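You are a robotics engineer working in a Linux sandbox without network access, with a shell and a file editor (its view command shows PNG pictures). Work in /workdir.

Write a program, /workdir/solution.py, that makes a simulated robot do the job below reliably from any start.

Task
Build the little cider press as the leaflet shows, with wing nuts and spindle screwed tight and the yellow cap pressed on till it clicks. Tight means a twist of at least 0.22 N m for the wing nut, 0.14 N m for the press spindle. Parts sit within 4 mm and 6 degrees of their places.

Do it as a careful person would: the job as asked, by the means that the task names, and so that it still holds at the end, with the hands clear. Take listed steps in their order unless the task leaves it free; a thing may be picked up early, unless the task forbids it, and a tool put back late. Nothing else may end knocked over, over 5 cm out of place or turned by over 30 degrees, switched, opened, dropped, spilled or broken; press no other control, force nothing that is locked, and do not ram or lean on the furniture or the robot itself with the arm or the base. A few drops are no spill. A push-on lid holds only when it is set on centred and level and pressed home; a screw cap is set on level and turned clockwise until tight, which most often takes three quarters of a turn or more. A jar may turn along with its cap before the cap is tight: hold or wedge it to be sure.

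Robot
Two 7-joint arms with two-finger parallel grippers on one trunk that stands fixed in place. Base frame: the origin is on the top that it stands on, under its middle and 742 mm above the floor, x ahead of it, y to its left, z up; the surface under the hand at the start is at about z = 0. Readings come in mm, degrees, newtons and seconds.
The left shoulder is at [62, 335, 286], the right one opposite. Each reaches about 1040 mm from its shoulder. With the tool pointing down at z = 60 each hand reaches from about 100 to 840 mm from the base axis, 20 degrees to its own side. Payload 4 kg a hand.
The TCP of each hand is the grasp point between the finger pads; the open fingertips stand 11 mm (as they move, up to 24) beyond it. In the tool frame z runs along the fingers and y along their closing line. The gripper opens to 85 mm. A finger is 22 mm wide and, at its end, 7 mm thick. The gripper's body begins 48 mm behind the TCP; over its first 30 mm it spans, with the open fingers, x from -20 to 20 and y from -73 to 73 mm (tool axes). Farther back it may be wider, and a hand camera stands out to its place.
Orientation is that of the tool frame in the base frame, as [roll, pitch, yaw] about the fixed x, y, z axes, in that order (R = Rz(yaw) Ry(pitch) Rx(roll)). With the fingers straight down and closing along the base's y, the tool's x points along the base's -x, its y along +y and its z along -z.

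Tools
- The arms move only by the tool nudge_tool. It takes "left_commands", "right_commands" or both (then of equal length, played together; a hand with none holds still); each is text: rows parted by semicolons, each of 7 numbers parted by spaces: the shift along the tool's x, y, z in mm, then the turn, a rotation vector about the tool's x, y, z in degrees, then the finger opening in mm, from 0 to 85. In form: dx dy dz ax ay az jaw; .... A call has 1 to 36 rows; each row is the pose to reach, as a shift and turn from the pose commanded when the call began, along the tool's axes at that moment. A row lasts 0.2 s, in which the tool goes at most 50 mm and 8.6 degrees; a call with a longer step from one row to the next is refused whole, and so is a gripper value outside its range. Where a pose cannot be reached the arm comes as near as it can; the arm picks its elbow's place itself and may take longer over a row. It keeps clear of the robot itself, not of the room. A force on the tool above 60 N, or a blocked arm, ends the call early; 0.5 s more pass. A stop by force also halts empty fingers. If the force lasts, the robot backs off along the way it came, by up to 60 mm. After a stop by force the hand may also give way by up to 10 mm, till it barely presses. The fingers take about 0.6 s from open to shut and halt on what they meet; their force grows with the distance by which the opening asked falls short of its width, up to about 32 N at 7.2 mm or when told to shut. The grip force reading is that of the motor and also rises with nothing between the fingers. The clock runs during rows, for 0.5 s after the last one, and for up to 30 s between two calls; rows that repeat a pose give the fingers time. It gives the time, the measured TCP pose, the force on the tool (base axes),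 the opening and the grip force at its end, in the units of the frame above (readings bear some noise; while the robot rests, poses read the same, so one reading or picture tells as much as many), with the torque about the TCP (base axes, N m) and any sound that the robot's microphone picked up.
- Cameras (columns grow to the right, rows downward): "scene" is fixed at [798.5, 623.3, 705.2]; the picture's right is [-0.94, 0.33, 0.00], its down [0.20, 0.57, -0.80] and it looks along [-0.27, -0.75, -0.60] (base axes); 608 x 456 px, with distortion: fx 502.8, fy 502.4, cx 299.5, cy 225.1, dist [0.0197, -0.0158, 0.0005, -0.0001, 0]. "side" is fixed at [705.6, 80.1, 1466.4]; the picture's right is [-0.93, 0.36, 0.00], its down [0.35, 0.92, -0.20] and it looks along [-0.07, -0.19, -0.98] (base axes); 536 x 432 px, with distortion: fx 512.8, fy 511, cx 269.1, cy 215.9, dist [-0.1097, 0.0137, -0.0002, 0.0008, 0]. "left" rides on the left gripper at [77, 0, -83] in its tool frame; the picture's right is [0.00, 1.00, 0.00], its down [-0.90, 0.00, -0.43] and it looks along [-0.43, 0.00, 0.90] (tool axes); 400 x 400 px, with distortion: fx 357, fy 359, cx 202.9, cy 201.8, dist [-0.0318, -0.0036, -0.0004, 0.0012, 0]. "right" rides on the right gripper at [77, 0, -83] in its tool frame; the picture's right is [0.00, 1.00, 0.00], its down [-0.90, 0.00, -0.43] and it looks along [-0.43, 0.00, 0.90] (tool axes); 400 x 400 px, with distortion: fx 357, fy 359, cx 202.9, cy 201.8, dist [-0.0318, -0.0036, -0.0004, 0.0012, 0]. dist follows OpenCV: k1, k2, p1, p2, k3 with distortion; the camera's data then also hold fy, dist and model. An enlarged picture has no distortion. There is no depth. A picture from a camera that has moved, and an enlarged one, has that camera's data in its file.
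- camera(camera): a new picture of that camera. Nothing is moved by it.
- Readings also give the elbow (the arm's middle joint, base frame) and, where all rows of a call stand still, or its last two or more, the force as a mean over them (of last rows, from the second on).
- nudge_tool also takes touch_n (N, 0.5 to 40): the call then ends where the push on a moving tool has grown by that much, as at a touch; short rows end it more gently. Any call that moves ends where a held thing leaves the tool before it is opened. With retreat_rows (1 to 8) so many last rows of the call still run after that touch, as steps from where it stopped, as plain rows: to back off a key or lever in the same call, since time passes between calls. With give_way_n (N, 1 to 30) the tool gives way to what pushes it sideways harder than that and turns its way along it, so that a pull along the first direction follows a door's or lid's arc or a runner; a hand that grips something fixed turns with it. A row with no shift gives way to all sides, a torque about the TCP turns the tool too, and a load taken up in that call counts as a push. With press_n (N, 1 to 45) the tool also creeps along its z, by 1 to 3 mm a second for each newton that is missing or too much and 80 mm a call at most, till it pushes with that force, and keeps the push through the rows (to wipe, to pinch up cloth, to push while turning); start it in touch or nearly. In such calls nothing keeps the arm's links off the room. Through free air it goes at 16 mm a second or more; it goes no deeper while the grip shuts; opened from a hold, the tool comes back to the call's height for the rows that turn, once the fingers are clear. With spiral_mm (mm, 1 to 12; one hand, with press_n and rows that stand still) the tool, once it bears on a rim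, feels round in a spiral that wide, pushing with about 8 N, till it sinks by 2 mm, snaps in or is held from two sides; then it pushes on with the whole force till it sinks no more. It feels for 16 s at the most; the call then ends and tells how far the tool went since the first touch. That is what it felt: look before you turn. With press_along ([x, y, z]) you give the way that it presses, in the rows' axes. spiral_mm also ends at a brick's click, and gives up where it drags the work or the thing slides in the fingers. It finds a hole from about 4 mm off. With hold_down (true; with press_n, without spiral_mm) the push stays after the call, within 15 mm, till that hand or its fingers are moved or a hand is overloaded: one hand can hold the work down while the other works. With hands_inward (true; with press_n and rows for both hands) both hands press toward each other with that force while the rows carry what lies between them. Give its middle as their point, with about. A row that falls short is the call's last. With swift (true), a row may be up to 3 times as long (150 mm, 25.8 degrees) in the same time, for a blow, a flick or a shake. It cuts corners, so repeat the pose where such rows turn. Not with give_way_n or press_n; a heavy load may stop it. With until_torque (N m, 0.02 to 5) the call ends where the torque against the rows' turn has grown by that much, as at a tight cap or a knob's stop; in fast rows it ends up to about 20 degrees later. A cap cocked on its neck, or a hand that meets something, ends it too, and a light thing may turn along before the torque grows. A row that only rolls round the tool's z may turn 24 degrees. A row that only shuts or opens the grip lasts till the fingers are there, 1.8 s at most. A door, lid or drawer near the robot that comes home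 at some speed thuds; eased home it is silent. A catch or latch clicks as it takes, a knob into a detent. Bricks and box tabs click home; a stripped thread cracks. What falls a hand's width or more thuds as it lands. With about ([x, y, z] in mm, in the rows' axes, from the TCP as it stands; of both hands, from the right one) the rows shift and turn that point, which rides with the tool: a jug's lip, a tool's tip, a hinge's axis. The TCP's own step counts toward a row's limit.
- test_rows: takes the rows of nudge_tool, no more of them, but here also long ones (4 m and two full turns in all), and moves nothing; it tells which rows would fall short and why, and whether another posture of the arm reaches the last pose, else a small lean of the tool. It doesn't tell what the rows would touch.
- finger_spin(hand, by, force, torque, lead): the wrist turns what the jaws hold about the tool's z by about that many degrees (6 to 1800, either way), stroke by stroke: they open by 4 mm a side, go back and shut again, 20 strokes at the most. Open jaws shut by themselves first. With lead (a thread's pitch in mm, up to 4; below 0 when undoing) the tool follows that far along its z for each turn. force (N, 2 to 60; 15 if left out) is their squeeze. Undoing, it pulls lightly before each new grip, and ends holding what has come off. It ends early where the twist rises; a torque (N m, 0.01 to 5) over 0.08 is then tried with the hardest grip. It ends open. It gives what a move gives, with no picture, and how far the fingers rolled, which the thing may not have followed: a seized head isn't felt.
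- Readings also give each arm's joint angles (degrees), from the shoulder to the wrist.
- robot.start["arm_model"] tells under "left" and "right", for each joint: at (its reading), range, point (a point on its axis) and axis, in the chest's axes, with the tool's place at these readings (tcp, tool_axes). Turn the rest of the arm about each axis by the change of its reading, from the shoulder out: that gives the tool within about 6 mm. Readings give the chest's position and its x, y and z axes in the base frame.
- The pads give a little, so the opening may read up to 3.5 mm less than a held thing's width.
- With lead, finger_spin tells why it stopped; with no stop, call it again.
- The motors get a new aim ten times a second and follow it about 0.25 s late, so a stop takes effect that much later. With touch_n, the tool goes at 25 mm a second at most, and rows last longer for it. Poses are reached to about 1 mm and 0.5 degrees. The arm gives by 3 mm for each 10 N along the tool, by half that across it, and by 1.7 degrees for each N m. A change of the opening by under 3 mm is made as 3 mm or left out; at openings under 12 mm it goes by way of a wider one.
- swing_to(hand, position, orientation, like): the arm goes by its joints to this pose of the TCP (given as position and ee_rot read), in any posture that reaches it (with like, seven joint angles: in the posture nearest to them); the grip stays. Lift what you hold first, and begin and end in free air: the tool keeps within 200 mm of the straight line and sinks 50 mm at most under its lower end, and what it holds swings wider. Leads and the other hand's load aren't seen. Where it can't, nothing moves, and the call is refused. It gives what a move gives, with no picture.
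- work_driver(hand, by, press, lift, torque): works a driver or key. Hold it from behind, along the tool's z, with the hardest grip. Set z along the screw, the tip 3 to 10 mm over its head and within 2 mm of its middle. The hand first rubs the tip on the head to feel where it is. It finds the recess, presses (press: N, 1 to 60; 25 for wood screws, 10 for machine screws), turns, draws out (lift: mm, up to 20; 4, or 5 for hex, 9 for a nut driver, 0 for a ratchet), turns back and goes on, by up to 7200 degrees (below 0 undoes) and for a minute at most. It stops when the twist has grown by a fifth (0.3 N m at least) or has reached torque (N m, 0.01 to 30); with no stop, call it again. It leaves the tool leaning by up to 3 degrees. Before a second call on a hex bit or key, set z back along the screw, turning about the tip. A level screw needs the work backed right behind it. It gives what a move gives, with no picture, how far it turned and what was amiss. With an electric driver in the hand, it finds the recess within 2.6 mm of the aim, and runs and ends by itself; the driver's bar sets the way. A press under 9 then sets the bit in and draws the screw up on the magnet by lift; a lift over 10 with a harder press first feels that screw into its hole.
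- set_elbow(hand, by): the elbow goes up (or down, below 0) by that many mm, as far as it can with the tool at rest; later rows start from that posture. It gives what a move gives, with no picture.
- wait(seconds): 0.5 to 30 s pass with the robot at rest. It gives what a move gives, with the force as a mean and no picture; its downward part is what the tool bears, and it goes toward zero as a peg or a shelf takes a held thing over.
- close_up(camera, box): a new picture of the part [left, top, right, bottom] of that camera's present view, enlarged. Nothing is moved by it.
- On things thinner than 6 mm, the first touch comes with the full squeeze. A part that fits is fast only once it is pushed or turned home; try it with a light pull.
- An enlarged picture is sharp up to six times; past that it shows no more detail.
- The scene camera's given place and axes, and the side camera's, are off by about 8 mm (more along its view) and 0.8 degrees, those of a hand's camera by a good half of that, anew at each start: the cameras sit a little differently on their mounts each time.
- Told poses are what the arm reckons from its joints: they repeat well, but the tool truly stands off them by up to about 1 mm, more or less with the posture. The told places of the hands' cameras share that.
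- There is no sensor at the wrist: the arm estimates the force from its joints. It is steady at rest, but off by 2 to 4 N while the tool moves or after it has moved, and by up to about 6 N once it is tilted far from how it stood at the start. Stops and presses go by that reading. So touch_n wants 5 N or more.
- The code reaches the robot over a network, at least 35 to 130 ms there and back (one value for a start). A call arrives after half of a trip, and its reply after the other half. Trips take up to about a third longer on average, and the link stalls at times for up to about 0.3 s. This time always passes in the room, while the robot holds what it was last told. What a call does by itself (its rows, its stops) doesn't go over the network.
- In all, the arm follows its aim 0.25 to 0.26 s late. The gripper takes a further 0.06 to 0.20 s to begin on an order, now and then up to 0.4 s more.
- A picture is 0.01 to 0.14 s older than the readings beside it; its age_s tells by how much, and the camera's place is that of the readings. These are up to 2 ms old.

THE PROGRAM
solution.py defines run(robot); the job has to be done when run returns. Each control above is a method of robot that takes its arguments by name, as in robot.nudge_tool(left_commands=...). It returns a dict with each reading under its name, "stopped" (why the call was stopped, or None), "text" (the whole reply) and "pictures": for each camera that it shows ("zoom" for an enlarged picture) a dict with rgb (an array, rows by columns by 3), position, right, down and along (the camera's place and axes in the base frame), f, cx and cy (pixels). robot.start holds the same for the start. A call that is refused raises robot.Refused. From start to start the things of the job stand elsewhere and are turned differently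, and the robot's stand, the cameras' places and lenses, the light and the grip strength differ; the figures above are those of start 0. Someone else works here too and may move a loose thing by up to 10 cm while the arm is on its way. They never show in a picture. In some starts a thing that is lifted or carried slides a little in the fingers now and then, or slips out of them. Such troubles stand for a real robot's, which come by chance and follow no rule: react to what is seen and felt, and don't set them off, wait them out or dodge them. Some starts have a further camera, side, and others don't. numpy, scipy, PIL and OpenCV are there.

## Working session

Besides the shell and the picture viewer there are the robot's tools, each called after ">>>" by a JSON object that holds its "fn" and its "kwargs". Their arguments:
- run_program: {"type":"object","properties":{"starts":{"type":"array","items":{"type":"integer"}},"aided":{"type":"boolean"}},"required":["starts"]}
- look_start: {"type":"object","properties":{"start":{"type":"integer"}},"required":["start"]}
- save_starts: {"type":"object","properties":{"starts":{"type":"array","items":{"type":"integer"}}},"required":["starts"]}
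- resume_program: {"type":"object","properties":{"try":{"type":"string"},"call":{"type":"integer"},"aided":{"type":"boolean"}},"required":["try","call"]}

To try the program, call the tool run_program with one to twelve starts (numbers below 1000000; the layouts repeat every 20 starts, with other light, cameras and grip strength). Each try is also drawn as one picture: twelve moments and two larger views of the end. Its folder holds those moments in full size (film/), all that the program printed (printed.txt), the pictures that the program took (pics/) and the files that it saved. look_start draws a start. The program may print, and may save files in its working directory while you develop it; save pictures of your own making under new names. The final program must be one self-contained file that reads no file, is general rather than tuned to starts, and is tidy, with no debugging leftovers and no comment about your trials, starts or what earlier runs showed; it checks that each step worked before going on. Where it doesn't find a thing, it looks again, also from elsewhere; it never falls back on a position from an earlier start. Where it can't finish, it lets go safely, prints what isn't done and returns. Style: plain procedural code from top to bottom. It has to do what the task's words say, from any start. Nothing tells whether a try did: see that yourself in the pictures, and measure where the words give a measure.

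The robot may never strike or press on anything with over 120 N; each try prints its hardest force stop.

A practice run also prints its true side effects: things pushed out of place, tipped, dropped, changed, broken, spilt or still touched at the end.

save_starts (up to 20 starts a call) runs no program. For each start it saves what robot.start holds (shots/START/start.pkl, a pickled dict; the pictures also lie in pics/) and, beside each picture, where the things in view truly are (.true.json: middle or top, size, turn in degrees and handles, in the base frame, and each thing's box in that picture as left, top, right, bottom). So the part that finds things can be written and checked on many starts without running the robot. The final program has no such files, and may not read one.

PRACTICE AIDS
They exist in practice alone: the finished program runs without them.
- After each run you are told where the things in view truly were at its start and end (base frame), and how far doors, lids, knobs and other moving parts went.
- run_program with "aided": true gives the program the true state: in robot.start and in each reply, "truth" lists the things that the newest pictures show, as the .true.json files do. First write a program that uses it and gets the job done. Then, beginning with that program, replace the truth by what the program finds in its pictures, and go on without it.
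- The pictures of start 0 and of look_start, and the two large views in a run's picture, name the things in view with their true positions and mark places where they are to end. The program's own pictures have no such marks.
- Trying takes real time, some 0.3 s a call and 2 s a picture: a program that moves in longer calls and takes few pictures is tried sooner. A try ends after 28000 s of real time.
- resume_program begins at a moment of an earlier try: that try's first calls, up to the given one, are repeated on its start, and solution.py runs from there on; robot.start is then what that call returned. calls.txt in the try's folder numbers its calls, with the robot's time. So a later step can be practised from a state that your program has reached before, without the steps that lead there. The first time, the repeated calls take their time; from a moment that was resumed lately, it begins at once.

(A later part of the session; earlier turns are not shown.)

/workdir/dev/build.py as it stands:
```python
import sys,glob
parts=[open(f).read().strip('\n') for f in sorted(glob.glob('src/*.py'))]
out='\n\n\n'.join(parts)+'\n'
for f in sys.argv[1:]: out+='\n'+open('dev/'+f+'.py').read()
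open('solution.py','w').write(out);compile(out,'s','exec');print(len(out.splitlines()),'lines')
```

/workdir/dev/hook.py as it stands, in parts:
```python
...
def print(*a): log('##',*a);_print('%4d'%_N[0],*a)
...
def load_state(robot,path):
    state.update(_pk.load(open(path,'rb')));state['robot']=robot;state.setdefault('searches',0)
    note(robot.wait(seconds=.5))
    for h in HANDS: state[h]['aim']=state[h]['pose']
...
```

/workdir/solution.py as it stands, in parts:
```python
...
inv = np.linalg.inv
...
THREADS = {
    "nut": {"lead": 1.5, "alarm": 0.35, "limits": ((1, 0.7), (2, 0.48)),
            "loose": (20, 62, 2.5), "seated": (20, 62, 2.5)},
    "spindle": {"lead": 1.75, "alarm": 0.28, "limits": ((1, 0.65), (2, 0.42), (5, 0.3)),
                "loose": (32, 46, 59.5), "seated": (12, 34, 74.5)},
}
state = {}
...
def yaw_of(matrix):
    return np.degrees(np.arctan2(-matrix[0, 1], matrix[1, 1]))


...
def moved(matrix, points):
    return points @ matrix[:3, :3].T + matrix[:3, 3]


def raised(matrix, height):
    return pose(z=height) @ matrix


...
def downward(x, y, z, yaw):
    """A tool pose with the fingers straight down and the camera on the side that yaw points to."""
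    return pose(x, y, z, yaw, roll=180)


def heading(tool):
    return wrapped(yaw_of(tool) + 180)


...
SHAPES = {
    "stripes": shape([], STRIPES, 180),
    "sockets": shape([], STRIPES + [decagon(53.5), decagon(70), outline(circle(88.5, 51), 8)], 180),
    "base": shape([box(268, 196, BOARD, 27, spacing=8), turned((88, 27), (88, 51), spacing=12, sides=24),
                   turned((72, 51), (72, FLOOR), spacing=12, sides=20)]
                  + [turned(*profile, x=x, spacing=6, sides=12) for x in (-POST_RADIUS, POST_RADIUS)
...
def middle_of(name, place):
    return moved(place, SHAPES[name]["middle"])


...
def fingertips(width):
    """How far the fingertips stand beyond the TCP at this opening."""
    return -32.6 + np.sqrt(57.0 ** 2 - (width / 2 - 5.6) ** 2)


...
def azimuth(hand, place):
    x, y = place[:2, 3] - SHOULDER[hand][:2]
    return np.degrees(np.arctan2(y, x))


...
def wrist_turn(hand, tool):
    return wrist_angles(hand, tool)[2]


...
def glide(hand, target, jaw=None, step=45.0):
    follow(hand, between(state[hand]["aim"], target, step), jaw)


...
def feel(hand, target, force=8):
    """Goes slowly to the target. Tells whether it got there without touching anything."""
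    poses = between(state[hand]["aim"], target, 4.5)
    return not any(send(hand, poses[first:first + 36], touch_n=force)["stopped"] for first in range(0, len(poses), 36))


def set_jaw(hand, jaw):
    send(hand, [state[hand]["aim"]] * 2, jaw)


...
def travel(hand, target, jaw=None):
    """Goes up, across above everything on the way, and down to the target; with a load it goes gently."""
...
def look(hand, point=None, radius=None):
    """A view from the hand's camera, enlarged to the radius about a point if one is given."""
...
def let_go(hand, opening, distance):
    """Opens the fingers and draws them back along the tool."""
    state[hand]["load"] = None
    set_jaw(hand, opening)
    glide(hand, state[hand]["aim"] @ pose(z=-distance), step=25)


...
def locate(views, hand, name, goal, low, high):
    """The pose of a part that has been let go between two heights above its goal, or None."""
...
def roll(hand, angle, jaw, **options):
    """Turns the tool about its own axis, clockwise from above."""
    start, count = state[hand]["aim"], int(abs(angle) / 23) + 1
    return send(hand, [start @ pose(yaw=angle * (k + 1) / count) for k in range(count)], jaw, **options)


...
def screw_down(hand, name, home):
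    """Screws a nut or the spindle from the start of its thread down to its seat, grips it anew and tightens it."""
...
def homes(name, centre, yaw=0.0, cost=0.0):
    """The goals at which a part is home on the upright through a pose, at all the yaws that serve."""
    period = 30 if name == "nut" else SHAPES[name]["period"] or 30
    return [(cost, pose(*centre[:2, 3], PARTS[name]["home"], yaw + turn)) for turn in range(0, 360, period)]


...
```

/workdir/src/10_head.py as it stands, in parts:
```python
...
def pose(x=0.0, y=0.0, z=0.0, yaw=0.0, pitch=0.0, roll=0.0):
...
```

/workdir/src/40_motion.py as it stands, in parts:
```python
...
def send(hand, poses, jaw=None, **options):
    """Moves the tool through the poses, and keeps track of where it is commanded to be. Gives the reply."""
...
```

```bash
cd /workdir && sed -n '686,700p' runs/030_start64/calls.txt; cat dev/x13.py
cat > dev/x20.py <<'E'

def _see(hand,goal,name='spindle'):
    thing=SHAPES[name]
    travel(hand, downward(*goal[:2, 3], goal[2, 3] + thing["height"] + 60, azimuth(hand, goal) + 60), 46)
    view = look(hand, middle_of(name, goal) + [0, 0, 5 + thing["height"] / 5], thing["radius"] + 10)
    place=locate([view], hand, name, goal, -1, 12);print('seen',_D(goal,place));return place
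def _grip(hand,goal,place,stage,want):
    width,opening,hold=THREADS['spindle'][stage];top=moved(place,np.array([0,0,80.]));h=max(0,place[2,3]-goal[2,3])
    tool=min((downward(*top[:2],goal[2,3]+h+hold+fingertips(width),yaw_of(place)+y) for y in range(0,360,90)),key=lambda t:abs(wrist_turn(hand,t)-want))
    glide(hand,raised(tool,25),opening);feel(hand,tool);set_jaw(hand,0);return opening
def build():
    load_state(state['robot'],'/workdir/runs/030_start64/state_674.pkl');state['found']['spindle']=[]
    hand='left';arm=state[hand];arm['jaw']=41;home=homes('spindle',dict(state['built'])['beam'])[0][1];goal=arm['press']@home
    p=_see(hand,goal);o=_grip(hand,goal,p,'loose',0);roll(hand,-30,0);let_go(hand,o,30);p=_see(hand,goal)
    print('final after back turn',P6(screw_down(hand,'spindle',home)))
    p=_see(hand,goal);o=_grip(hand,goal,p,'seated',-45);roll(hand,-90,0);let_go(hand,o,30)
    p=_see(hand,goal);o=_grip(hand,goal,p,'loose',-45);x,y,z=arm['aim'][:3,3];h=0
    for k in range(13):
        set_jaw(hand,0);a=90-wrist_turn(hand,arm['aim']);roll(hand,-a,0);h=min(10.5,h+a/360*1.75)
        set_jaw(hand,o);roll(hand,180,o);glide(hand,downward(x,y,z+h,heading(arm['aim'])))
    let_go(hand,o,30);p=_see(hand,goal);back=-yaw_of(inv(goal)@p)%90
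    o=_grip(hand,goal,p,'loose',-30);roll(hand,-back,0);let_go(hand,o,30);p=_see(hand,goal)
    print('final after redo',P6(screw_down(hand,'spindle',home)))
E
python3 dev/build.py hook x20
```

```text
686 1153.2 s wait
687 1153.3 s close_up
688 1154.7 s nudge_tool
689 1158.1 s nudge_tool
690 1159.3 s nudge_tool
691 1160.6 s nudge_tool
692 1165.7 s nudge_tool
693 1166.7 s wait
694 1166.8 s close_up
695 1169.4 s nudge_tool
696 1171.1 s nudge_tool
697 1172.8 s nudge_tool
698 1174.3 s nudge_tool
699 1175.4 s nudge_tool
700 1178.2 s nudge_tool

def build(done):
    load_state(state['robot'],'/workdir/runs/024_start8/state_618.pkl')
    beam=[p for n,p in state['built'] if n=='beam'][0]
    spindle = mount("spindle", homes("spindle", beam, 2), screw_down)
    mount("handle", homes("handle", spindle, wrapped(yaw_of(spindle), 90)))
    mount("cap", homes("cap", spindle), press_on)
_begin=begin
def begin(robot):
    state.update(robot=robot)
1791 lines
```

```bash
cd /workdir && printf 'def begin(robot):\n    state.update(robot=robot)\n' >> dev/x20.py && python3 dev/build.py hook x20
```

```text
1793 lines
```

>>> {"fn": "resume_program", "kwargs": {"try": "030_start64", "call": 691}}

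```text
start 64: the program ran to its end; ended at 1706 s after 319 calls; force stops 0; side effects: none; picture: runs/032_start64/film.png
truly, at the start (base frame, mm): oak stave middle [281.0, -323.0, 65.0], turned 45.0 degrees; oak stave middle [313.0, -291.0, 65.0], turned 45.0 degrees; oak stave middle [346.0, -258.0, 65.0], turned 45.0 degrees; oak stave middle [378.0, -226.0, 65.0], turned 45.0 degrees; oak stave middle [411.0, -193.0, 65.0], turned 45.0 degrees; oak stave middle [233.0, -275.0, 65.0], turned 45.0 degrees; oak stave middle [265.0, -243.0, 65.0], turned 45.0 degrees; oak stave middle [298.0, -210.0, 65.0], turned 45.0 degrees; oak stave middle [330.0, -177.0, 65.0], turned 45.0 degrees; oak stave middle [363.0, -145.0, 65.0], turned 45.0 degrees; steel hoop middle [209.0, -117.0, 24.0], turned 45.0 degrees; pressing plate middle [562.0, 265.0, 41.0], turned 45.0 degrees; pressing block middle [647.0, 371.0, 40.0], turned 45.0 degrees; cross beam middle [544.0, -42.0, 22.0], turned 45.0 degrees; press handle middle [658.0, 212.0, 19.0], turned 45.0 degrees; wing nut middle [732.0, 159.0, 24.0], turned 45.0 degrees
truly, at the end (base frame, mm): oak stave middle [422.0, 11.0, 91.0], turned 81.0 degrees; oak stave middle [388.0, 29.0, 91.0], turned 45.0 degrees; oak stave middle [484.0, 44.0, 91.0], turned -28.0 degrees; oak stave middle [491.0, 80.0, 91.0], turned 9.0 degrees; oak stave middle [441.0, 130.0, 91.0], turned 81.0 degrees; oak stave middle [458.0, 18.0, 91.0], turned 117.0 degrees; oak stave middle [372.0, 62.0, 91.0], turned 9.0 degrees; oak stave middle [378.0, 98.0, 91.0], turned -28.0 degrees; oak stave middle [404.0, 124.0, 91.0], turned 117.0 degrees; oak stave middle [474.0, 113.0, 91.0], turned -135.0 degrees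; steel hoop middle [430.0, 71.0, 135.0], turned 43.0 degrees; pressing plate middle [431.0, 70.0, 87.0], turned 38.0 degrees; pressing block middle [431.0, 70.0, 100.0], turned 45.0 degrees; cross beam middle [431.0, 71.0, 180.0], turned 45.0 degrees; press handle middle [658.0, 212.0, 19.0], turned 45.0 degrees; wing nut middle [508.0, 147.0, 201.0], turned -95.0 degrees
   4 seen [ 0.4 -0.1 11.6 -0.1 -0.4 -1.3]
  13 seen [ 0.5 -0.1 11.3 -0.3 -0.4 29.8]
 138 final after back turn [  0.1   0.1 134.5   6.1   0.    0. ]
 141 seen [ 0.5 -0.2  0.1 -0.1 -0.6  5.9]
 150 seen [ 0.4 -0.3  0.4  0.1 -0.6  5.5]
 224 seen [ 0.4 -0.2 11.8 -0.  -0.4 10.7]
 233 seen [ 0.5 -0.2 11.9  0.  -0.5  2.1]
 318 final after redo [  0.   -0.1 134.5  76.3   0.    0. ]
 319 Not done: spindle (0 of 1 mounted), handle (0 of 1 mounted), cap (0 of 1 mounted).
```

```bash
cd /workdir
python3 - <<'E'
s=open('dev/x20.py').read();a=s.index("    p=_see(hand,goal);o=_grip(hand,goal,p,'loose',0)");b=s.index('def begin')
new='''    for n in range(3):
        p=_see(hand,goal);back=(20-yaw_of(inv(goal)@p))%90
        o=_grip(hand,goal,p,'loose',-20);roll(hand,-back,0);top=arm['aim'];print('press',feel(hand,raised(top,-5),7),P6(inv(top)@arm['pose']),arm['force'])
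        let_go(hand,o,30);p=_see(hand,goal)
        print('final after back turn and press',P6(screw_down(hand,'spindle',home)))
        if n==2: break
        p=_see(hand,goal);o=_grip(hand,goal,p,'seated',-45);roll(hand,-90,0);let_go(hand,o,30)
        p=_see(hand,goal);o=_grip(hand,goal,p,'loose',-45);x,y,z=arm['aim'][:3,3];h=0
        for k in range(13):
            set_jaw(hand,0);a=90-wrist_turn(hand,arm['aim']);roll(hand,-a,0);h=min(10.5,h+a/360*1.75)
            set_jaw(hand,o);roll(hand,180,o);glide(hand,downward(x,y,z+h,heading(arm['aim'])))
        let_go(hand,o,30)
'''
open('dev/x21.py','w').write(s[:a]+new+s[b:])
E
python3 dev/build.py hook x21
```

```text
1795 lines
```

>>> {"fn": "resume_program", "kwargs": {"try": "030_start64", "call": 691}}

```text
start 64: the program ran to its end; ended at 1975 s after 478 calls; force stops 0; side effects: none; picture: runs/033_start64/film.png
truly, at the start (base frame, mm): oak stave middle [281.0, -323.0, 65.0], turned 45.0 degrees; oak stave middle [313.0, -291.0, 65.0], turned 45.0 degrees; oak stave middle [346.0, -258.0, 65.0], turned 45.0 degrees; oak stave middle [378.0, -226.0, 65.0], turned 45.0 degrees; oak stave middle [411.0, -193.0, 65.0], turned 45.0 degrees; oak stave middle [233.0, -275.0, 65.0], turned 45.0 degrees; oak stave middle [265.0, -243.0, 65.0], turned 45.0 degrees; oak stave middle [298.0, -210.0, 65.0], turned 45.0 degrees; oak stave middle [330.0, -177.0, 65.0], turned 45.0 degrees; oak stave middle [363.0, -145.0, 65.0], turned 45.0 degrees; steel hoop middle [209.0, -117.0, 24.0], turned 45.0 degrees; pressing plate middle [562.0, 265.0, 41.0], turned 45.0 degrees; pressing block middle [647.0, 371.0, 40.0], turned 45.0 degrees; cross beam middle [544.0, -42.0, 22.0],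 turned 45.0 degrees; press handle middle [658.0, 212.0, 19.0], turned 45.0 degrees; wing nut middle [732.0, 159.0, 24.0], turned 45.0 degrees
truly, at the end (base frame, mm): oak stave middle [422.0, 11.0, 91.0], turned 81.0 degrees; oak stave middle [388.0, 29.0, 91.0], turned 45.0 degrees; oak stave middle [484.0, 44.0, 91.0], turned -28.0 degrees; oak stave middle [491.0, 80.0, 91.0], turned 9.0 degrees; oak stave middle [441.0, 130.0, 91.0], turned 81.0 degrees; oak stave middle [458.0, 18.0, 91.0], turned 117.0 degrees; oak stave middle [372.0, 62.0, 91.0], turned 9.0 degrees; oak stave middle [378.0, 98.0, 91.0], turned -28.0 degrees; oak stave middle [404.0, 124.0, 91.0], turned 117.0 degrees; oak stave middle [474.0, 113.0, 91.0], turned -135.0 degrees; steel hoop middle [430.0, 71.0, 135.0], turned 43.0 degrees; pressing plate middle [431.0, 71.0, 87.0], turned 38.0 degrees; pressing block middle [431.0, 70.0, 100.0], turned 45.0 degrees; cross beam middle [431.0, 71.0, 180.0], turned 45.0 degrees; press handle middle [658.0, 212.0, 19.0], turned 45.0 degrees; wing nut middle [508.0, 147.0, 201.0], turned -95.0 degrees
   4 seen [ 0.4 -0.1 11.7 -0.1 -0.4 -1.5]
   9 press False [-0.  -0.  -0.1 -0.2 -0.1 -0.1] [-0.1 -0.1  0.4]
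  14 seen [ 0.4 -0.3 10.6 -0.1 -0.5 20. ]
 107 final after back turn and press [ -0.   -0.2 134.5  -0.8   0.    0. ]
 110 seen [ 0.5 -0.1  0.5  0.1 -0.6 -0.9]
 119 seen [ 0.3 -0.2  0.2 -0.3 -0.5 88.1]
 193 seen [ 0.3 -0.2 10.6  0.  -0.4 11.5]
 198 press False [-0.5  0.   0.   0.2 -0.3  0.1] [ 0.2 -0.8  0.4]
 203 seen [ 0.5 -0.2 11.  -0.1 -0.5 22.8]
 295 final after back turn and press [  0.1  -0.1 134.5  85.2   0.    0. ]
 298 seen [ 0.5 -0.4  0.5 -0.1 -0.6 -4.1]
 307 seen [ 0.4 -0.4  0.4 -0.  -0.7 -3.7]
 381 seen [ 0.4 -0.2 11.8  0.1 -0.5 10.5]
 386 press False [-0.2 -0.2  0.6  0.1 -0.2 -0.1] [ 0.7 -1.1 -0.4]
 391 seen [ 0.4 -0.2 11.6 -0.  -0.5 23.7]
 477 final after back turn and press [  0.1  -0.2 134.5   3.6   0.    0. ]
 478 Not done: spindle (0 of 1 mounted), handle (0 of 1 mounted), cap (0 of 1 mounted).
```

```bash
cd /workdir
python3 - <<'E'
s=open('dev/x21.py').read()
s=s.replace("back=(20-yaw_of","back=(15-yaw_of")
s=s.replace("top=arm['aim'];print('press',feel(hand,raised(top,-5),7),P6(inv(top)@arm['pose']),arm['force'])","send(hand,[arm['aim']@pose(yaw=1.5*k) for k in range(1,31)])")
s=s.replace('final after back turn and press','final after back turn to 15 and slow 45')
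open('dev/x22.py','w').write(s)
E
python3 dev/build.py hook x22; grep -a -E "=====|let_go spindle|locate.*spindle" runs/030_start63/log.txt | tail -9 | cut -c1-150; ls runs/030_start63 | tr '\n' ' '
```

```text
1795 lines
 560  925.7 ===== nut real 1617
 669 1122.5 ===== spindle real 1998
 673 1134.1 ===== spindle real 2009
 687 1157.1 let_go spindle in press frame [ -0.8  -0.5 144.4   1.9   0.1  -0. ]
 692 1164.7 locate left spindle [ 0.4 -0.1 10.5 -0.1 -0.5  2.1] v[122] q0.80 0.80 0.80 0.79 0.80 0.79 0.16 
 761 1291.2 locate left spindle [ 0.4 -0.2 -0.5 -0.2 -0.5  8.8] v[123] q0.73 0.71 0.75 0.71 0.74 0.73 0.72 
 772 1307.3 locate left spindle [ 0.4 -0.1 -0.8 -0.1 -0.6  2.3] v[124] q0.73 0.74 0.73 0.73 0.73 0.72 0.73 
 772 1307.3 ===== handle real 2371
 791 1335.8 ===== cap real 2422
calls.txt film film.png fits.pkl log.txt pics printed.txt solution.py state.pkl state_129.pkl state_321.pkl state_324.pkl state_370.pkl state_396.pkl state_420.pkl state_444.pkl state_560.pkl state_669.pkl state_673.pkl state_772.pkl state_791.pkl views.pkl 
```

>>> {"fn": "resume_program", "kwargs": {"try": "030_start64", "call": 691}}

```text
start 64: the program ran to its end; ended at 1981 s after 463 calls; force stops 0; side effects: none; picture: runs/034_start64/film.png
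truly, at the start (base frame, mm): oak stave middle [281.0, -323.0, 65.0], turned 45.0 degrees; oak stave middle [313.0, -291.0, 65.0], turned 45.0 degrees; oak stave middle [346.0, -258.0, 65.0], turned 45.0 degrees; oak stave middle [378.0, -226.0, 65.0], turned 45.0 degrees; oak stave middle [411.0, -193.0, 65.0], turned 45.0 degrees; oak stave middle [233.0, -275.0, 65.0], turned 45.0 degrees; oak stave middle [265.0, -243.0, 65.0], turned 45.0 degrees; oak stave middle [298.0, -210.0, 65.0], turned 45.0 degrees; oak stave middle [330.0, -177.0, 65.0], turned 45.0 degrees; oak stave middle [363.0, -145.0, 65.0], turned 45.0 degrees; steel hoop middle [209.0, -117.0, 24.0], turned 45.0 degrees; pressing plate middle [562.0, 265.0, 41.0], turned 45.0 degrees; pressing block middle [647.0, 371.0, 40.0], turned 45.0 degrees; cross beam middle [544.0, -42.0, 22.0], turned 45.0 degrees; press handle middle [658.0, 212.0, 19.0], turned 45.0 degrees; wing nut middle [732.0, 159.0, 24.0], turned 45.0 degrees
truly, at the end (base frame, mm): oak stave middle [422.0, 11.0, 91.0], turned 81.0 degrees; oak stave middle [388.0, 29.0, 91.0], turned 45.0 degrees; oak stave middle [484.0, 44.0, 91.0], turned -28.0 degrees; oak stave middle [491.0, 80.0, 91.0], turned 9.0 degrees; oak stave middle [441.0, 130.0, 91.0], turned 81.0 degrees; oak stave middle [458.0, 18.0, 91.0], turned 117.0 degrees; oak stave middle [372.0, 62.0, 91.0], turned 9.0 degrees; oak stave middle [378.0, 98.0, 91.0], turned -28.0 degrees; oak stave middle [404.0, 124.0, 91.0], turned 117.0 degrees; oak stave middle [474.0, 113.0, 91.0], turned -135.0 degrees; steel hoop middle [430.0, 71.0, 135.0], turned 43.0 degrees; pressing plate middle [431.0, 70.0, 87.0], turned 38.0 degrees; pressing block middle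 [431.0, 70.0, 100.0], turned 45.0 degrees; cross beam middle [431.0, 71.0, 180.0], turned 45.0 degrees; press handle middle [658.0, 212.0, 19.0], turned 45.0 degrees; wing nut middle [508.0, 147.0, 201.0], turned -95.0 degrees
   4 seen [ 0.4 -0.1 11.6 -0.1 -0.4 -1.6]
  14 seen [ 0.5 -0.  10.7 -0.2 -0.4 61.1]
  92 final after back turn to 15 and slow 45 [  0.   -0.1 134.5   1.4   0.    0. ]
  95 seen [ 0.5 -0.1 -0.4  0.1 -0.6  1.3]
 104 seen [ 0.4 -0.2  1.1 -0.4 -0.3 89.5]
 178 seen [ 0.5 -0.1 12.  -0.3 -0.3 11.1]
 188 seen [ 0.4 -0.3 10.7 -0.3 -0.4 63.3]
 288 final after back turn to 15 and slow 45 [  0.   -0.2 134.5   0.2   0.    0. ]
 291 seen [ 0.4 -0.3  0.6  0.  -0.5  0.3]
 300 seen [ 0.5 -0.1  0.6  0.2 -0.7 -0.3]
 374 seen [ 0.4 -0.1 11.4 -0.2 -0.4 10.9]
 384 seen [ 0.4 -0.3 10.7 -0.3 -0.5 66. ]
 461 final after back turn to 15 and slow 45 [  0.1  -0.1 134.5   2.1   0.    0. ]
 463 Not done: spindle (0 of 1 mounted), handle (0 of 1 mounted), cap (0 of 1 mounted).
```

```bash
cd /workdir && python3 dev/build.py && cmp solution.py old/clean_031.py && echo same && wc -l solution.py src/*.py && cat dev/x22.py
```

```text
1673 lines
same
  1673 solution.py
   139 src/10_head.py
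   218 src/20_shapes.py
   218 src/30_vision.py
   311 src/40_motion.py
   264 src/50_find.py
   327 src/60_handle.py
   184 src/70_steps.py
  3334 total

def _see(hand,goal,name='spindle'):
    thing=SHAPES[name]
    travel(hand, downward(*goal[:2, 3], goal[2, 3] + thing["height"] + 60, azimuth(hand, goal) + 60), 46)
    view = look(hand, middle_of(name, goal) + [0, 0, 5 + thing["height"] / 5], thing["radius"] + 10)
    place=locate([view], hand, name, goal, -1, 12);print('seen',_D(goal,place));return place
def _grip(hand,goal,place,stage,want):
    width,opening,hold=THREADS['spindle'][stage];top=moved(place,np.array([0,0,80.]));h=max(0,place[2,3]-goal[2,3])
    tool=min((downward(*top[:2],goal[2,3]+h+hold+fingertips(width),yaw_of(place)+y) for y in range(0,360,90)),key=lambda t:abs(wrist_turn(hand,t)-want))
    glide(hand,raised(tool,25),opening);feel(hand,tool);set_jaw(hand,0);return opening
def build():
    load_state(state['robot'],'/workdir/runs/030_start64/state_674.pkl');state['found']['spindle']=[]
    hand='left';arm=state[hand];arm['jaw']=41;home=homes('spindle',dict(state['built'])['beam'])[0][1];goal=arm['press']@home
    for n in range(3):
        p=_see(hand,goal);back=(15-yaw_of(inv(goal)@p))%90
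        o=_grip(hand,goal,p,'loose',-20);roll(hand,-back,0);send(hand,[arm['aim']@pose(yaw=1.5*k) for k in range(1,31)])
        let_go(hand,o,30);p=_see(hand,goal)
        print('final after back turn to 15 and slow 45',P6(screw_down(hand,'spindle',home)))
        if n==2: break
        p=_see(hand,goal);o=_grip(hand,goal,p,'seated',-45);roll(hand,-90,0);let_go(hand,o,30)
        p=_see(hand,goal);o=_grip(hand,goal,p,'loose',-45);x,y,z=arm['aim'][:3,3];h=0
        for k in range(13):
            set_jaw(hand,0);a=90-wrist_turn(hand,arm['aim']);roll(hand,-a,0);h=min(10.5,h+a/360*1.75)
            set_jaw(hand,o);roll(hand,180,o);glide(hand,downward(x,y,z+h,heading(arm['aim'])))
        let_go(hand,o,30)
def begin(robot):
    state.update(robot=robot)
```

```bash
cd /workdir && cat src/70_steps.py
```

```text
# ---------------------------------------------------------------- making a part fast
# Each of these takes the hand that let the part go and the part's home, and gives its place in the press's frame.

def see_home(hand, name, home):
    """Looks whether a part that only has to be put in its place is home."""
    press, radius = state[hand]["press"], SHAPES[name]["radius"] + 10
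    goal = press @ home
    middle = middle_of(name, goal) + [0, 0, SHAPES[name]["height"] / 5]
    for count in (0, 3) if name in ("stave", "handle") else (2, 3):
        views = look_around(hand, middle, radius, count, 10) if count else [look(hand, middle, radius)]
        place = locate(views, hand, name, goal, -2, PARTS[name]["mouth"] / 2 + 5) if views else None
        if place is not None and np.abs(six_of(inv(raised(goal, -0.7)) @ place)).max() < 3.7:
            return inv(press) @ pose(*place[:2, 3], goal[2, 3], yaw_of(place))
    raise Trouble(f"the {name} is not home")


def roll(hand, angle, jaw, **options):
    """Turns the tool about its own axis, clockwise from above."""
    start, count = state[hand]["aim"], int(abs(angle) / 23) + 1
    return send(hand, [start @ pose(yaw=angle * (k + 1) / count) for k in range(count)], jaw, **options)


def tighten(hand, name, idle):
    """Grips a seated part and turns it on in small steps. Tells whether the twist rose to one of the thread's limits,
    or so far that the part prises the fingers open, which takes about 0.3 N m on the spindle's square."""
    arm, thread, readings = state[hand], THREADS[name], []
    set_jaw(hand, 0)
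    width, narrowest = thread["seated"][0], arm["width"]
    for _ in range(24) if holds(hand, width) else ():
        send(hand, [arm["aim"] @ pose(yaw=2)] + [arm["aim"] @ pose(yaw=4)] * 3)
        readings.append(arm["torque"][2] - idle)
        narrowest = min(narrowest, arm["width"])
        if arm["width"] > max(width, narrowest) + 1.5 or any(
                len(readings) >= count and np.mean(readings[-count:]) >= mean for count, mean in thread["limits"]):
            return True
    return False


def spin_down(hand, name, height):
    """Turns a part that stands so high on its thread in fast half turns, till the twist rises or it must be down.
    Gives the twists that were read while it ran free."""
    arm, thread, idle = state[hand], THREADS[name], []
    (width, opening, _), (x, y, z) = thread["loose"], arm["aim"][:3, 3] - [0, 0, max(0, height)]
    while True:
        set_jaw(hand, 0)
        angle = wrist_turn(hand, arm["aim"]) + 90
        height -= angle / 360 * thread["lead"]
        if not holds(hand, width) or roll(hand, angle, 0, until_torque=thread["alarm"])["stopped"] or height < -0.6:
            return idle
        idle.append(arm["torque"][2])
        set_jaw(hand, opening)
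        roll(hand, -180, opening)
        glide(hand, downward(x, y, z + max(0, height), heading(arm["aim"])))


def screw_down(hand, name, home):
    """Screws a nut or the spindle from the start of its thread down to its seat, grips it anew and tightens it."""
    hand = use(nearest_hand(state[hand]["press"] @ home))
    arm, thing, thread = state[hand], SHAPES[name], THREADS[name]
    goal, idle, stage = arm["press"] @ home, [0.0], "loose"
    for _ in range(12):
        travel(hand, downward(*goal[:2, 3], goal[2, 3] + thing["height"] + 60, azimuth(hand, goal) + 60), thread["loose"][1])
        view = look(hand, middle_of(name, goal) + [0, 0, 5 + thing["height"] / 5], thing["radius"] + 10)
        place = locate([view], hand, name, goal, -1, 12)
        if place is None or gap(place, goal) > 2.5 or tilt_of(place) > 6:
            raise Trouble(f"the {name} is not on its thread")
        height, top = place[2, 3] - goal[2, 3], moved(place, np.array([0, 0, 0.85 * thing["height"]]))
        stage = stage if height < 2 else "loose"
        if stage == "tight":
            return inv(arm["press"]) @ pose(*top[:2], goal[2, 3], yaw_of(place))
        width, opening, hold = thread[stage]
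        tools = [downward(*top[:2], goal[2, 3] + max(0, height) + hold + fingertips(width), yaw_of(place) + yaw)
                 for yaw in range(0, 360, thing["period"])]
        tool = min(tools, key=lambda tool: abs(wrist_turn(hand, tool) - 30))
        glide(hand, raised(tool, 25), opening)
        there = feel(hand, tool)
        if there and stage == "loose":
            idle += spin_down(hand, name, height)
            stage = "seated"
        elif there:
            stage = "tight" if tighten(hand, name, np.median(idle)) else "loose"
        let_go(hand, opening, 30)
    raise Failure(f"the {name} does not come tight")


def clicked():
    return "snap" in state["sounds"] or "click" in state["sounds"]


def press_on(hand, name, home):
    """Pushes the cap down with the shut fingertips, step by step, till it clicks; it may have done so as it was set on."""
    hand = use(nearest_hand(state[hand]["press"] @ home))
    arm, thing = state[hand], SHAPES[name]
    goal = arm["press"] @ home
    for pushes in itertools.count():
        travel(hand, downward(*goal[:2, 3], goal[2, 3] + thing["height"] + 70, azimuth(hand, goal)), 48)
        place = locate([look(hand, middle_of(name, goal), thing["radius"] + 10)], hand, name, goal, -1, 8)
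        if place is None or gap(place, goal) > 2.5:
            raise Trouble(f"the {name} is not on the spindle")
        if clicked():
            return home
        if pushes == 2:
            raise Failure(f"the {name} did not click")
        target = downward(*place[:2, 3], goal[2, 3] + thing["height"] + fingertips(0), heading(arm["aim"]))
        glide(hand, raised(target, 25), 0)
        glide(hand, raised(target, 10))
        idle = arm["force"][2]
        feel(hand, raised(target, -10), 6)
        for _ in range(30):
            push = [raised(arm["aim"], -depth) for depth in (1, 2, 2, 2)]
            if clicked() or arm["force"][2] - idle > 50 or send(hand, push)["stopped"]:
                break
        lift(hand, arm["pose"][2, 3] - arm["aim"][2, 3] + 40)


# ---------------------------------------------------------------- the job

def homes(name, centre, yaw=0.0, cost=0.0):
    """The goals at which a part is home on the upright through a pose, at all the yaws that serve."""
    period = 30 if name == "nut" else SHAPES[name]["period"] or 30
    return [(cost, pose(*centre[:2, 3], PARTS[name]["home"], yaw + turn)) for turn in range(0, 360, period)]


def mount(name, goals, make_fast=see_home):
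    """Fetches a part, sets it in at one of the goals and makes it fast. Gives its place in the press's frame."""
    failed = []
    for _ in range(14):
        try:
            for hand in HANDS:
                set_down(hand, goals)
            guess = whereabouts(name)
            if guess is None:
                break
            hand = fetch(name, guess, goals, failed)
            arm = state[hand]
            goal = best_goal(hand, name, arm["pinch"], arm["grip"], goals)[1]
            if goal is None:
                raise Trouble(f"the {name} needs another grip")
            state["sounds"] = ""
            insert(hand, goal)
            state["trail"] = middle_of(name, goal)
            place = make_fast(hand, name, inv(arm["press"]) @ goal)
            state.update(trail=None, built=state["built"] + [(name, place)])
            return place
        except Trouble as trouble:
            print(f"Trying again: {trouble}.")
    raise Failure(f"the {name} could not be mounted")


def build():
    centre = np.eye(4)
    find_press()
    survey()
    sockets = [pose(yaw=yaw) @ pose(STAVE_RADIUS, yaw=90) for yaw in (180, 216, 252, 144, 288, 108, 324, 0, 72, 36)]
    while sockets:
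        goals = [goal for rank, socket in enumerate(sockets) for goal in homes("stave", socket, yaw_of(socket), 4 * rank)]
        stave = mount("stave", goals)
        sockets = [socket for socket in sockets if gap(socket, stave) > 10]
    mount("hoop", homes("hoop", centre))
    plate = mount("plate", homes("plate", centre))
    mount("block", homes("block", plate))
    beam = mount("beam", homes("beam", centre))
    for post in (pose(-POST_RADIUS), pose(POST_RADIUS)):
        mount("nut", homes("nut", post), screw_down)
    spindle = mount("spindle", homes("spindle", beam), screw_down)
    mount("handle", homes("handle", spindle, wrapped(yaw_of(spindle), 90)))
    mount("cap", homes("cap", spindle), press_on)


def run(robot):
    begin(robot)
    try:
        build()
    except (Failure, robot.Refused) as trouble:
        print(f"Stopped: {trouble}.")
    for step, hand in itertools.product((set_down, park), HANDS):
        try:
            step(hand)
        except (Trouble, robot.Refused) as trouble:
            print(f"The {hand} hand could not clear up: {trouble}.")
    built = [name for name, _ in state["built"]]
    undone = [f"{name} ({built.count(name)} of {part['count']} mounted)"
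              for name, part in PARTS.items() if built.count(name) < part["count"]]
    print("Not done: " + ", ".join(undone) + "." if undone else "The press is built.")
```

```bash
cd /workdir && cat src/10_head.py && cat dev/t70.py && grep -n "def wrist_turn" -A14 src/40_motion.py
```

```text
"""Builds the little cider press in the leaflet's order.

Poses are 4 x 4 matrices in the base frame, in mm. Parts are found by matching the edges of their
shapes in the hand cameras' pictures; those cameras are first calibrated on the press's own floor.
The press's frame has x through the posts and y pointing away from the robot.
"""
import contextlib
import functools
import itertools

import cv2
import numpy as np
from scipy.optimize import least_squares
from scipy.spatial import ConvexHull
from scipy.spatial.distance import cdist
from scipy.spatial.transform import Rotation

inv = np.linalg.inv
norm = np.linalg.norm

HANDS = ("left", "right")
SHOULDER = {"left": np.array([62.0, 335.0, 286.0]), "right": np.array([62.0, -335.0, 286.0])}
PARK = {"left": (440.0, 490.0, 335.0), "right": (440.0, -490.0, 335.0)}
UPPER_ARM, FOREARM, HAND_LENGTH, REACH, STEEPEST_LEAN = 421.0, 314.0, 310.0, 722.0, 57.0
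BARRED = 1000
MOST_SEARCHES = 36

# Heights above the table, and radii about the press's axis.
BOARD, FLOOR, SHOULDERS, BEAM_TOP, POST_TOP, LEAFLET_TOP = 12.0, 58.0, 170.0, 190.0, 204.0, 285.0
STAVE_RADIUS, POST_RADIUS, HOOP_RADIUS = 60.0, 108.0, 65.0

# The parts in the leaflet's order: how many there are, the height of the underside when it is home, how far
# above that the part first meets the press (mouth), and how far down it must be before it is let go (rest).
PARTS = {name: dict(zip(("count", "home", "mouth", "rest"), values)) for name, values in {
    "stave": (10, 38, 20, 16),
    "hoop": (1, 123.3, 20, 15),
    "plate": (1, FLOOR, 89, 4),
    "block": (1, 72, 44, 4),
    "beam": (1, SHOULDERS, 34, 4),
    "nut": (2, BEAM_TOP, 14, 11.5),
    "spindle": (1, 134.5, 55.5, 14),
    "handle": (1, 206, 24, 4),
    "cap": (1, 220.2, 10, 6),
}.items()}

# Where the fingers can pinch a part, the best way first: the yaw across the pinch, the width, the opening to come
# with, the fingertips' height, and the faces that the pads meet (half their length, 0 if round; bottom; top).
PINCHES = {name: [dict(zip(("yaw", "width", "opening", "hold", "length", "low", "high"), way)) for way in ways] for name, ways in {
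    "stave": [(90, 30, 46, 93, 4, 3, 102), (0, 12, 28, 93, 13, 3, 102)],
    "hoop": [(0, 15, 40, 11, 8, 0, 23)],
    "plate": [(0, 16, 44, 36, 0, 14, 54)],
    "block": [(0, 40, 64, 34, 34, 0, 53), (90, 68, 84, 34, 20, 0, 53)],
    "beam": [(0, 34, 60, 3, 128, 0, 20)],
    "nut": [(0, 20, 44, 2.5, 1, 0, 12), (90, 43, 60, 9, 1.5, 10, 21), (69, 42, 58, 1, 2, 13, 22), (111, 42, 58, 1, 2, 13, 22)],
    "spindle": [(0, 32, 58, 59.5, 0, 55.5, 71.5)],
    "handle": [(0, 24, 50, 2.5, 16, 0, 14)],
    "cap": [(0, 22, 48, 2, 0, 0, 14)],
}.items()}
REVERSIBLE = ("stave", "beam", "handle")

# The tilts and spins at which the small parts come to rest. On its side, a nut leans on one of its wings.
RESTS = {"nut": ((0, 0), (90, 0), (90, 35), (90, 69), (90, 111), (90, 145), (180, 0)), "cap": ((0, 0), (90, 0), (180, 0))}

# For screwing: the thread's lead; the twist in N m that ends the fast strokes; when it is tight, as counts of last
# readings with their mean; and the width, opening and fingertips' height of the pinch while it is loose and once it
# is seated. The pads may slip on the spindle's round head, so it is tightened by its square.
THREADS = {
    "nut": {"lead": 1.5, "alarm": 0.35, "limits": ((1, 0.7), (2, 0.48)),
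            "loose": (20, 62, 2.5), "seated": (20, 62, 2.5)},
    "spindle": {"lead": 1.75, "alarm": 0.28, "limits": ((1, 0.65), (2, 0.42), (5, 0.3)),
                "loose": (32, 46, 59.5), "seated": (12, 34, 74.5)},
}

state = {}


class Failure(Exception):
    """A step cannot be done."""


class Trouble(Failure):
    """A step did not work, and may be tried again."""


# ---------------------------------------------------------------- poses

def pose(x=0.0, y=0.0, z=0.0, yaw=0.0, pitch=0.0, roll=0.0):
    angles = np.radians([yaw, pitch, roll])
    (cy, cp, cr), (sy, sp, sr) = np.cos(angles), np.sin(angles)
    return np.array([[cy * cp, cy * sp * sr - sy * cr, cy * sp * cr + sy * sr, x],
                     [sy * cp, sy * sp * sr + cy * cr, sy * sp * cr - cy * sr, y],
                     [-sp, cp * sr, cp * cr, z],
                     [0, 0, 0, 1]])


def twist(six):
    """The pose given by a shift and a rotation vector in degrees."""
    matrix = np.eye(4)
    matrix[:3, :3] = cv2.Rodrigues(np.radians(six[3:]))[0]
    matrix[:3, 3] = six[:3]
    return matrix


def six_of(matrix):
    return np.r_[matrix[:3, 3], Rotation.from_matrix(matrix[:3, :3]).as_rotvec(degrees=True)]


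def yaw_of(matrix):
    return np.degrees(np.arctan2(-matrix[0, 1], matrix[1, 1]))


def tilt_of(matrix):
    return np.degrees(np.arccos(np.clip(matrix[2, 2], -1, 1)))


def wrapped(angle, period=360.0):
    return (angle + period / 2) % period - period / 2


def moved(matrix, points):
    return points @ matrix[:3, :3].T + matrix[:3, 3]


def raised(matrix, height):
    return pose(z=height) @ matrix


def gap(a, b):
    """The level distance between two poses."""
    return norm(a[:2, 3] - b[:2, 3])


def downward(x, y, z, yaw):
    """A tool pose with the fingers straight down and the camera on the side that yaw points to."""
    return pose(x, y, z, yaw, roll=180)


def heading(tool):
    return wrapped(yaw_of(tool) + 180)
import glob,re,numpy as np
num=lambda s:[float(x) for x in re.findall(r'-?\d+\.?\d*',s)]
for d in sorted(glob.glob('runs/02[789]_*')+glob.glob('runs/030_*')):
    L=open(d+'/log.txt').read().split('\n')
    i=[k for k,l in enumerate(L) if 'let_go spindle' in l]
    if not i: continue
    L=L[i[-1]:];j=[k for k,l in enumerate(L) if '===== handle' in l]
    if not j: continue
    L=L[:j[0]];loc=[num(re.search(r'spindle \[(.*?)\]',l)[1]) for l in L if ' locate ' in l and 'spindle [' in l]
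    R=[l for l in L if 'send roll' in l];tot=0
    for l in R:
        n=int(re.search(r'(left|right) (\d+) \[',l)[2]);e=num(re.search(r' e \[(.*?)\]',l)[1])[5]
        tot+=(180 if n==8 else 23*n-11.5)+e
    nt=sum('send tighten' in l for l in L);first=R[0]
    print(d[6:].replace('_start','_'),'let',num(L[0].split('frame')[1])[:3],'loc',loc[0],'dyaw %5.1f'%((loc[-1][5]-loc[0][5]+45)%90-45),'turn %4.0f'%(tot+4*nt),'nloc',len(loc),'| e',re.search(r' e \[(.*?)\]',first)[1].split()[:5],'F',re.search(r' F \[(.*?)\]',first)[1].split())
99:def wrist_turn(hand, tool):
100-    return wrist_angles(hand, tool)[2]
101-
102-
103-def strain(hand, tool):
104-    """A cost that grows with the tool's lean and towards the limits of the arm, and is BARRED beyond them."""
105-    offset, lean = wrist_offset(hand, tool), 180 - tilt_of(tool)
106-    crossing = (offset + SHOULDER[hand])[1] * (1 if hand == "right" else -1)
107-    cramped = norm(offset) < 265 or norm(offset[:2]) < 150 or offset[0] < 30 or crossing > 100 + offset[0] * 0.6
108-    if cramped or norm(offset) > REACH or lean > STEEPEST_LEAN:
109-        return BARRED
110-    swing, bend, turn = np.abs(wrist_angles(hand, tool))
111-    if swing > 120 or not 15 < bend < 110 or turn > 158:
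112-        return BARRED
113-    return (2 * (lean > 4) + lean / 8 + max(0, norm(offset) - 660, 340 - norm(offset)) / 12
```

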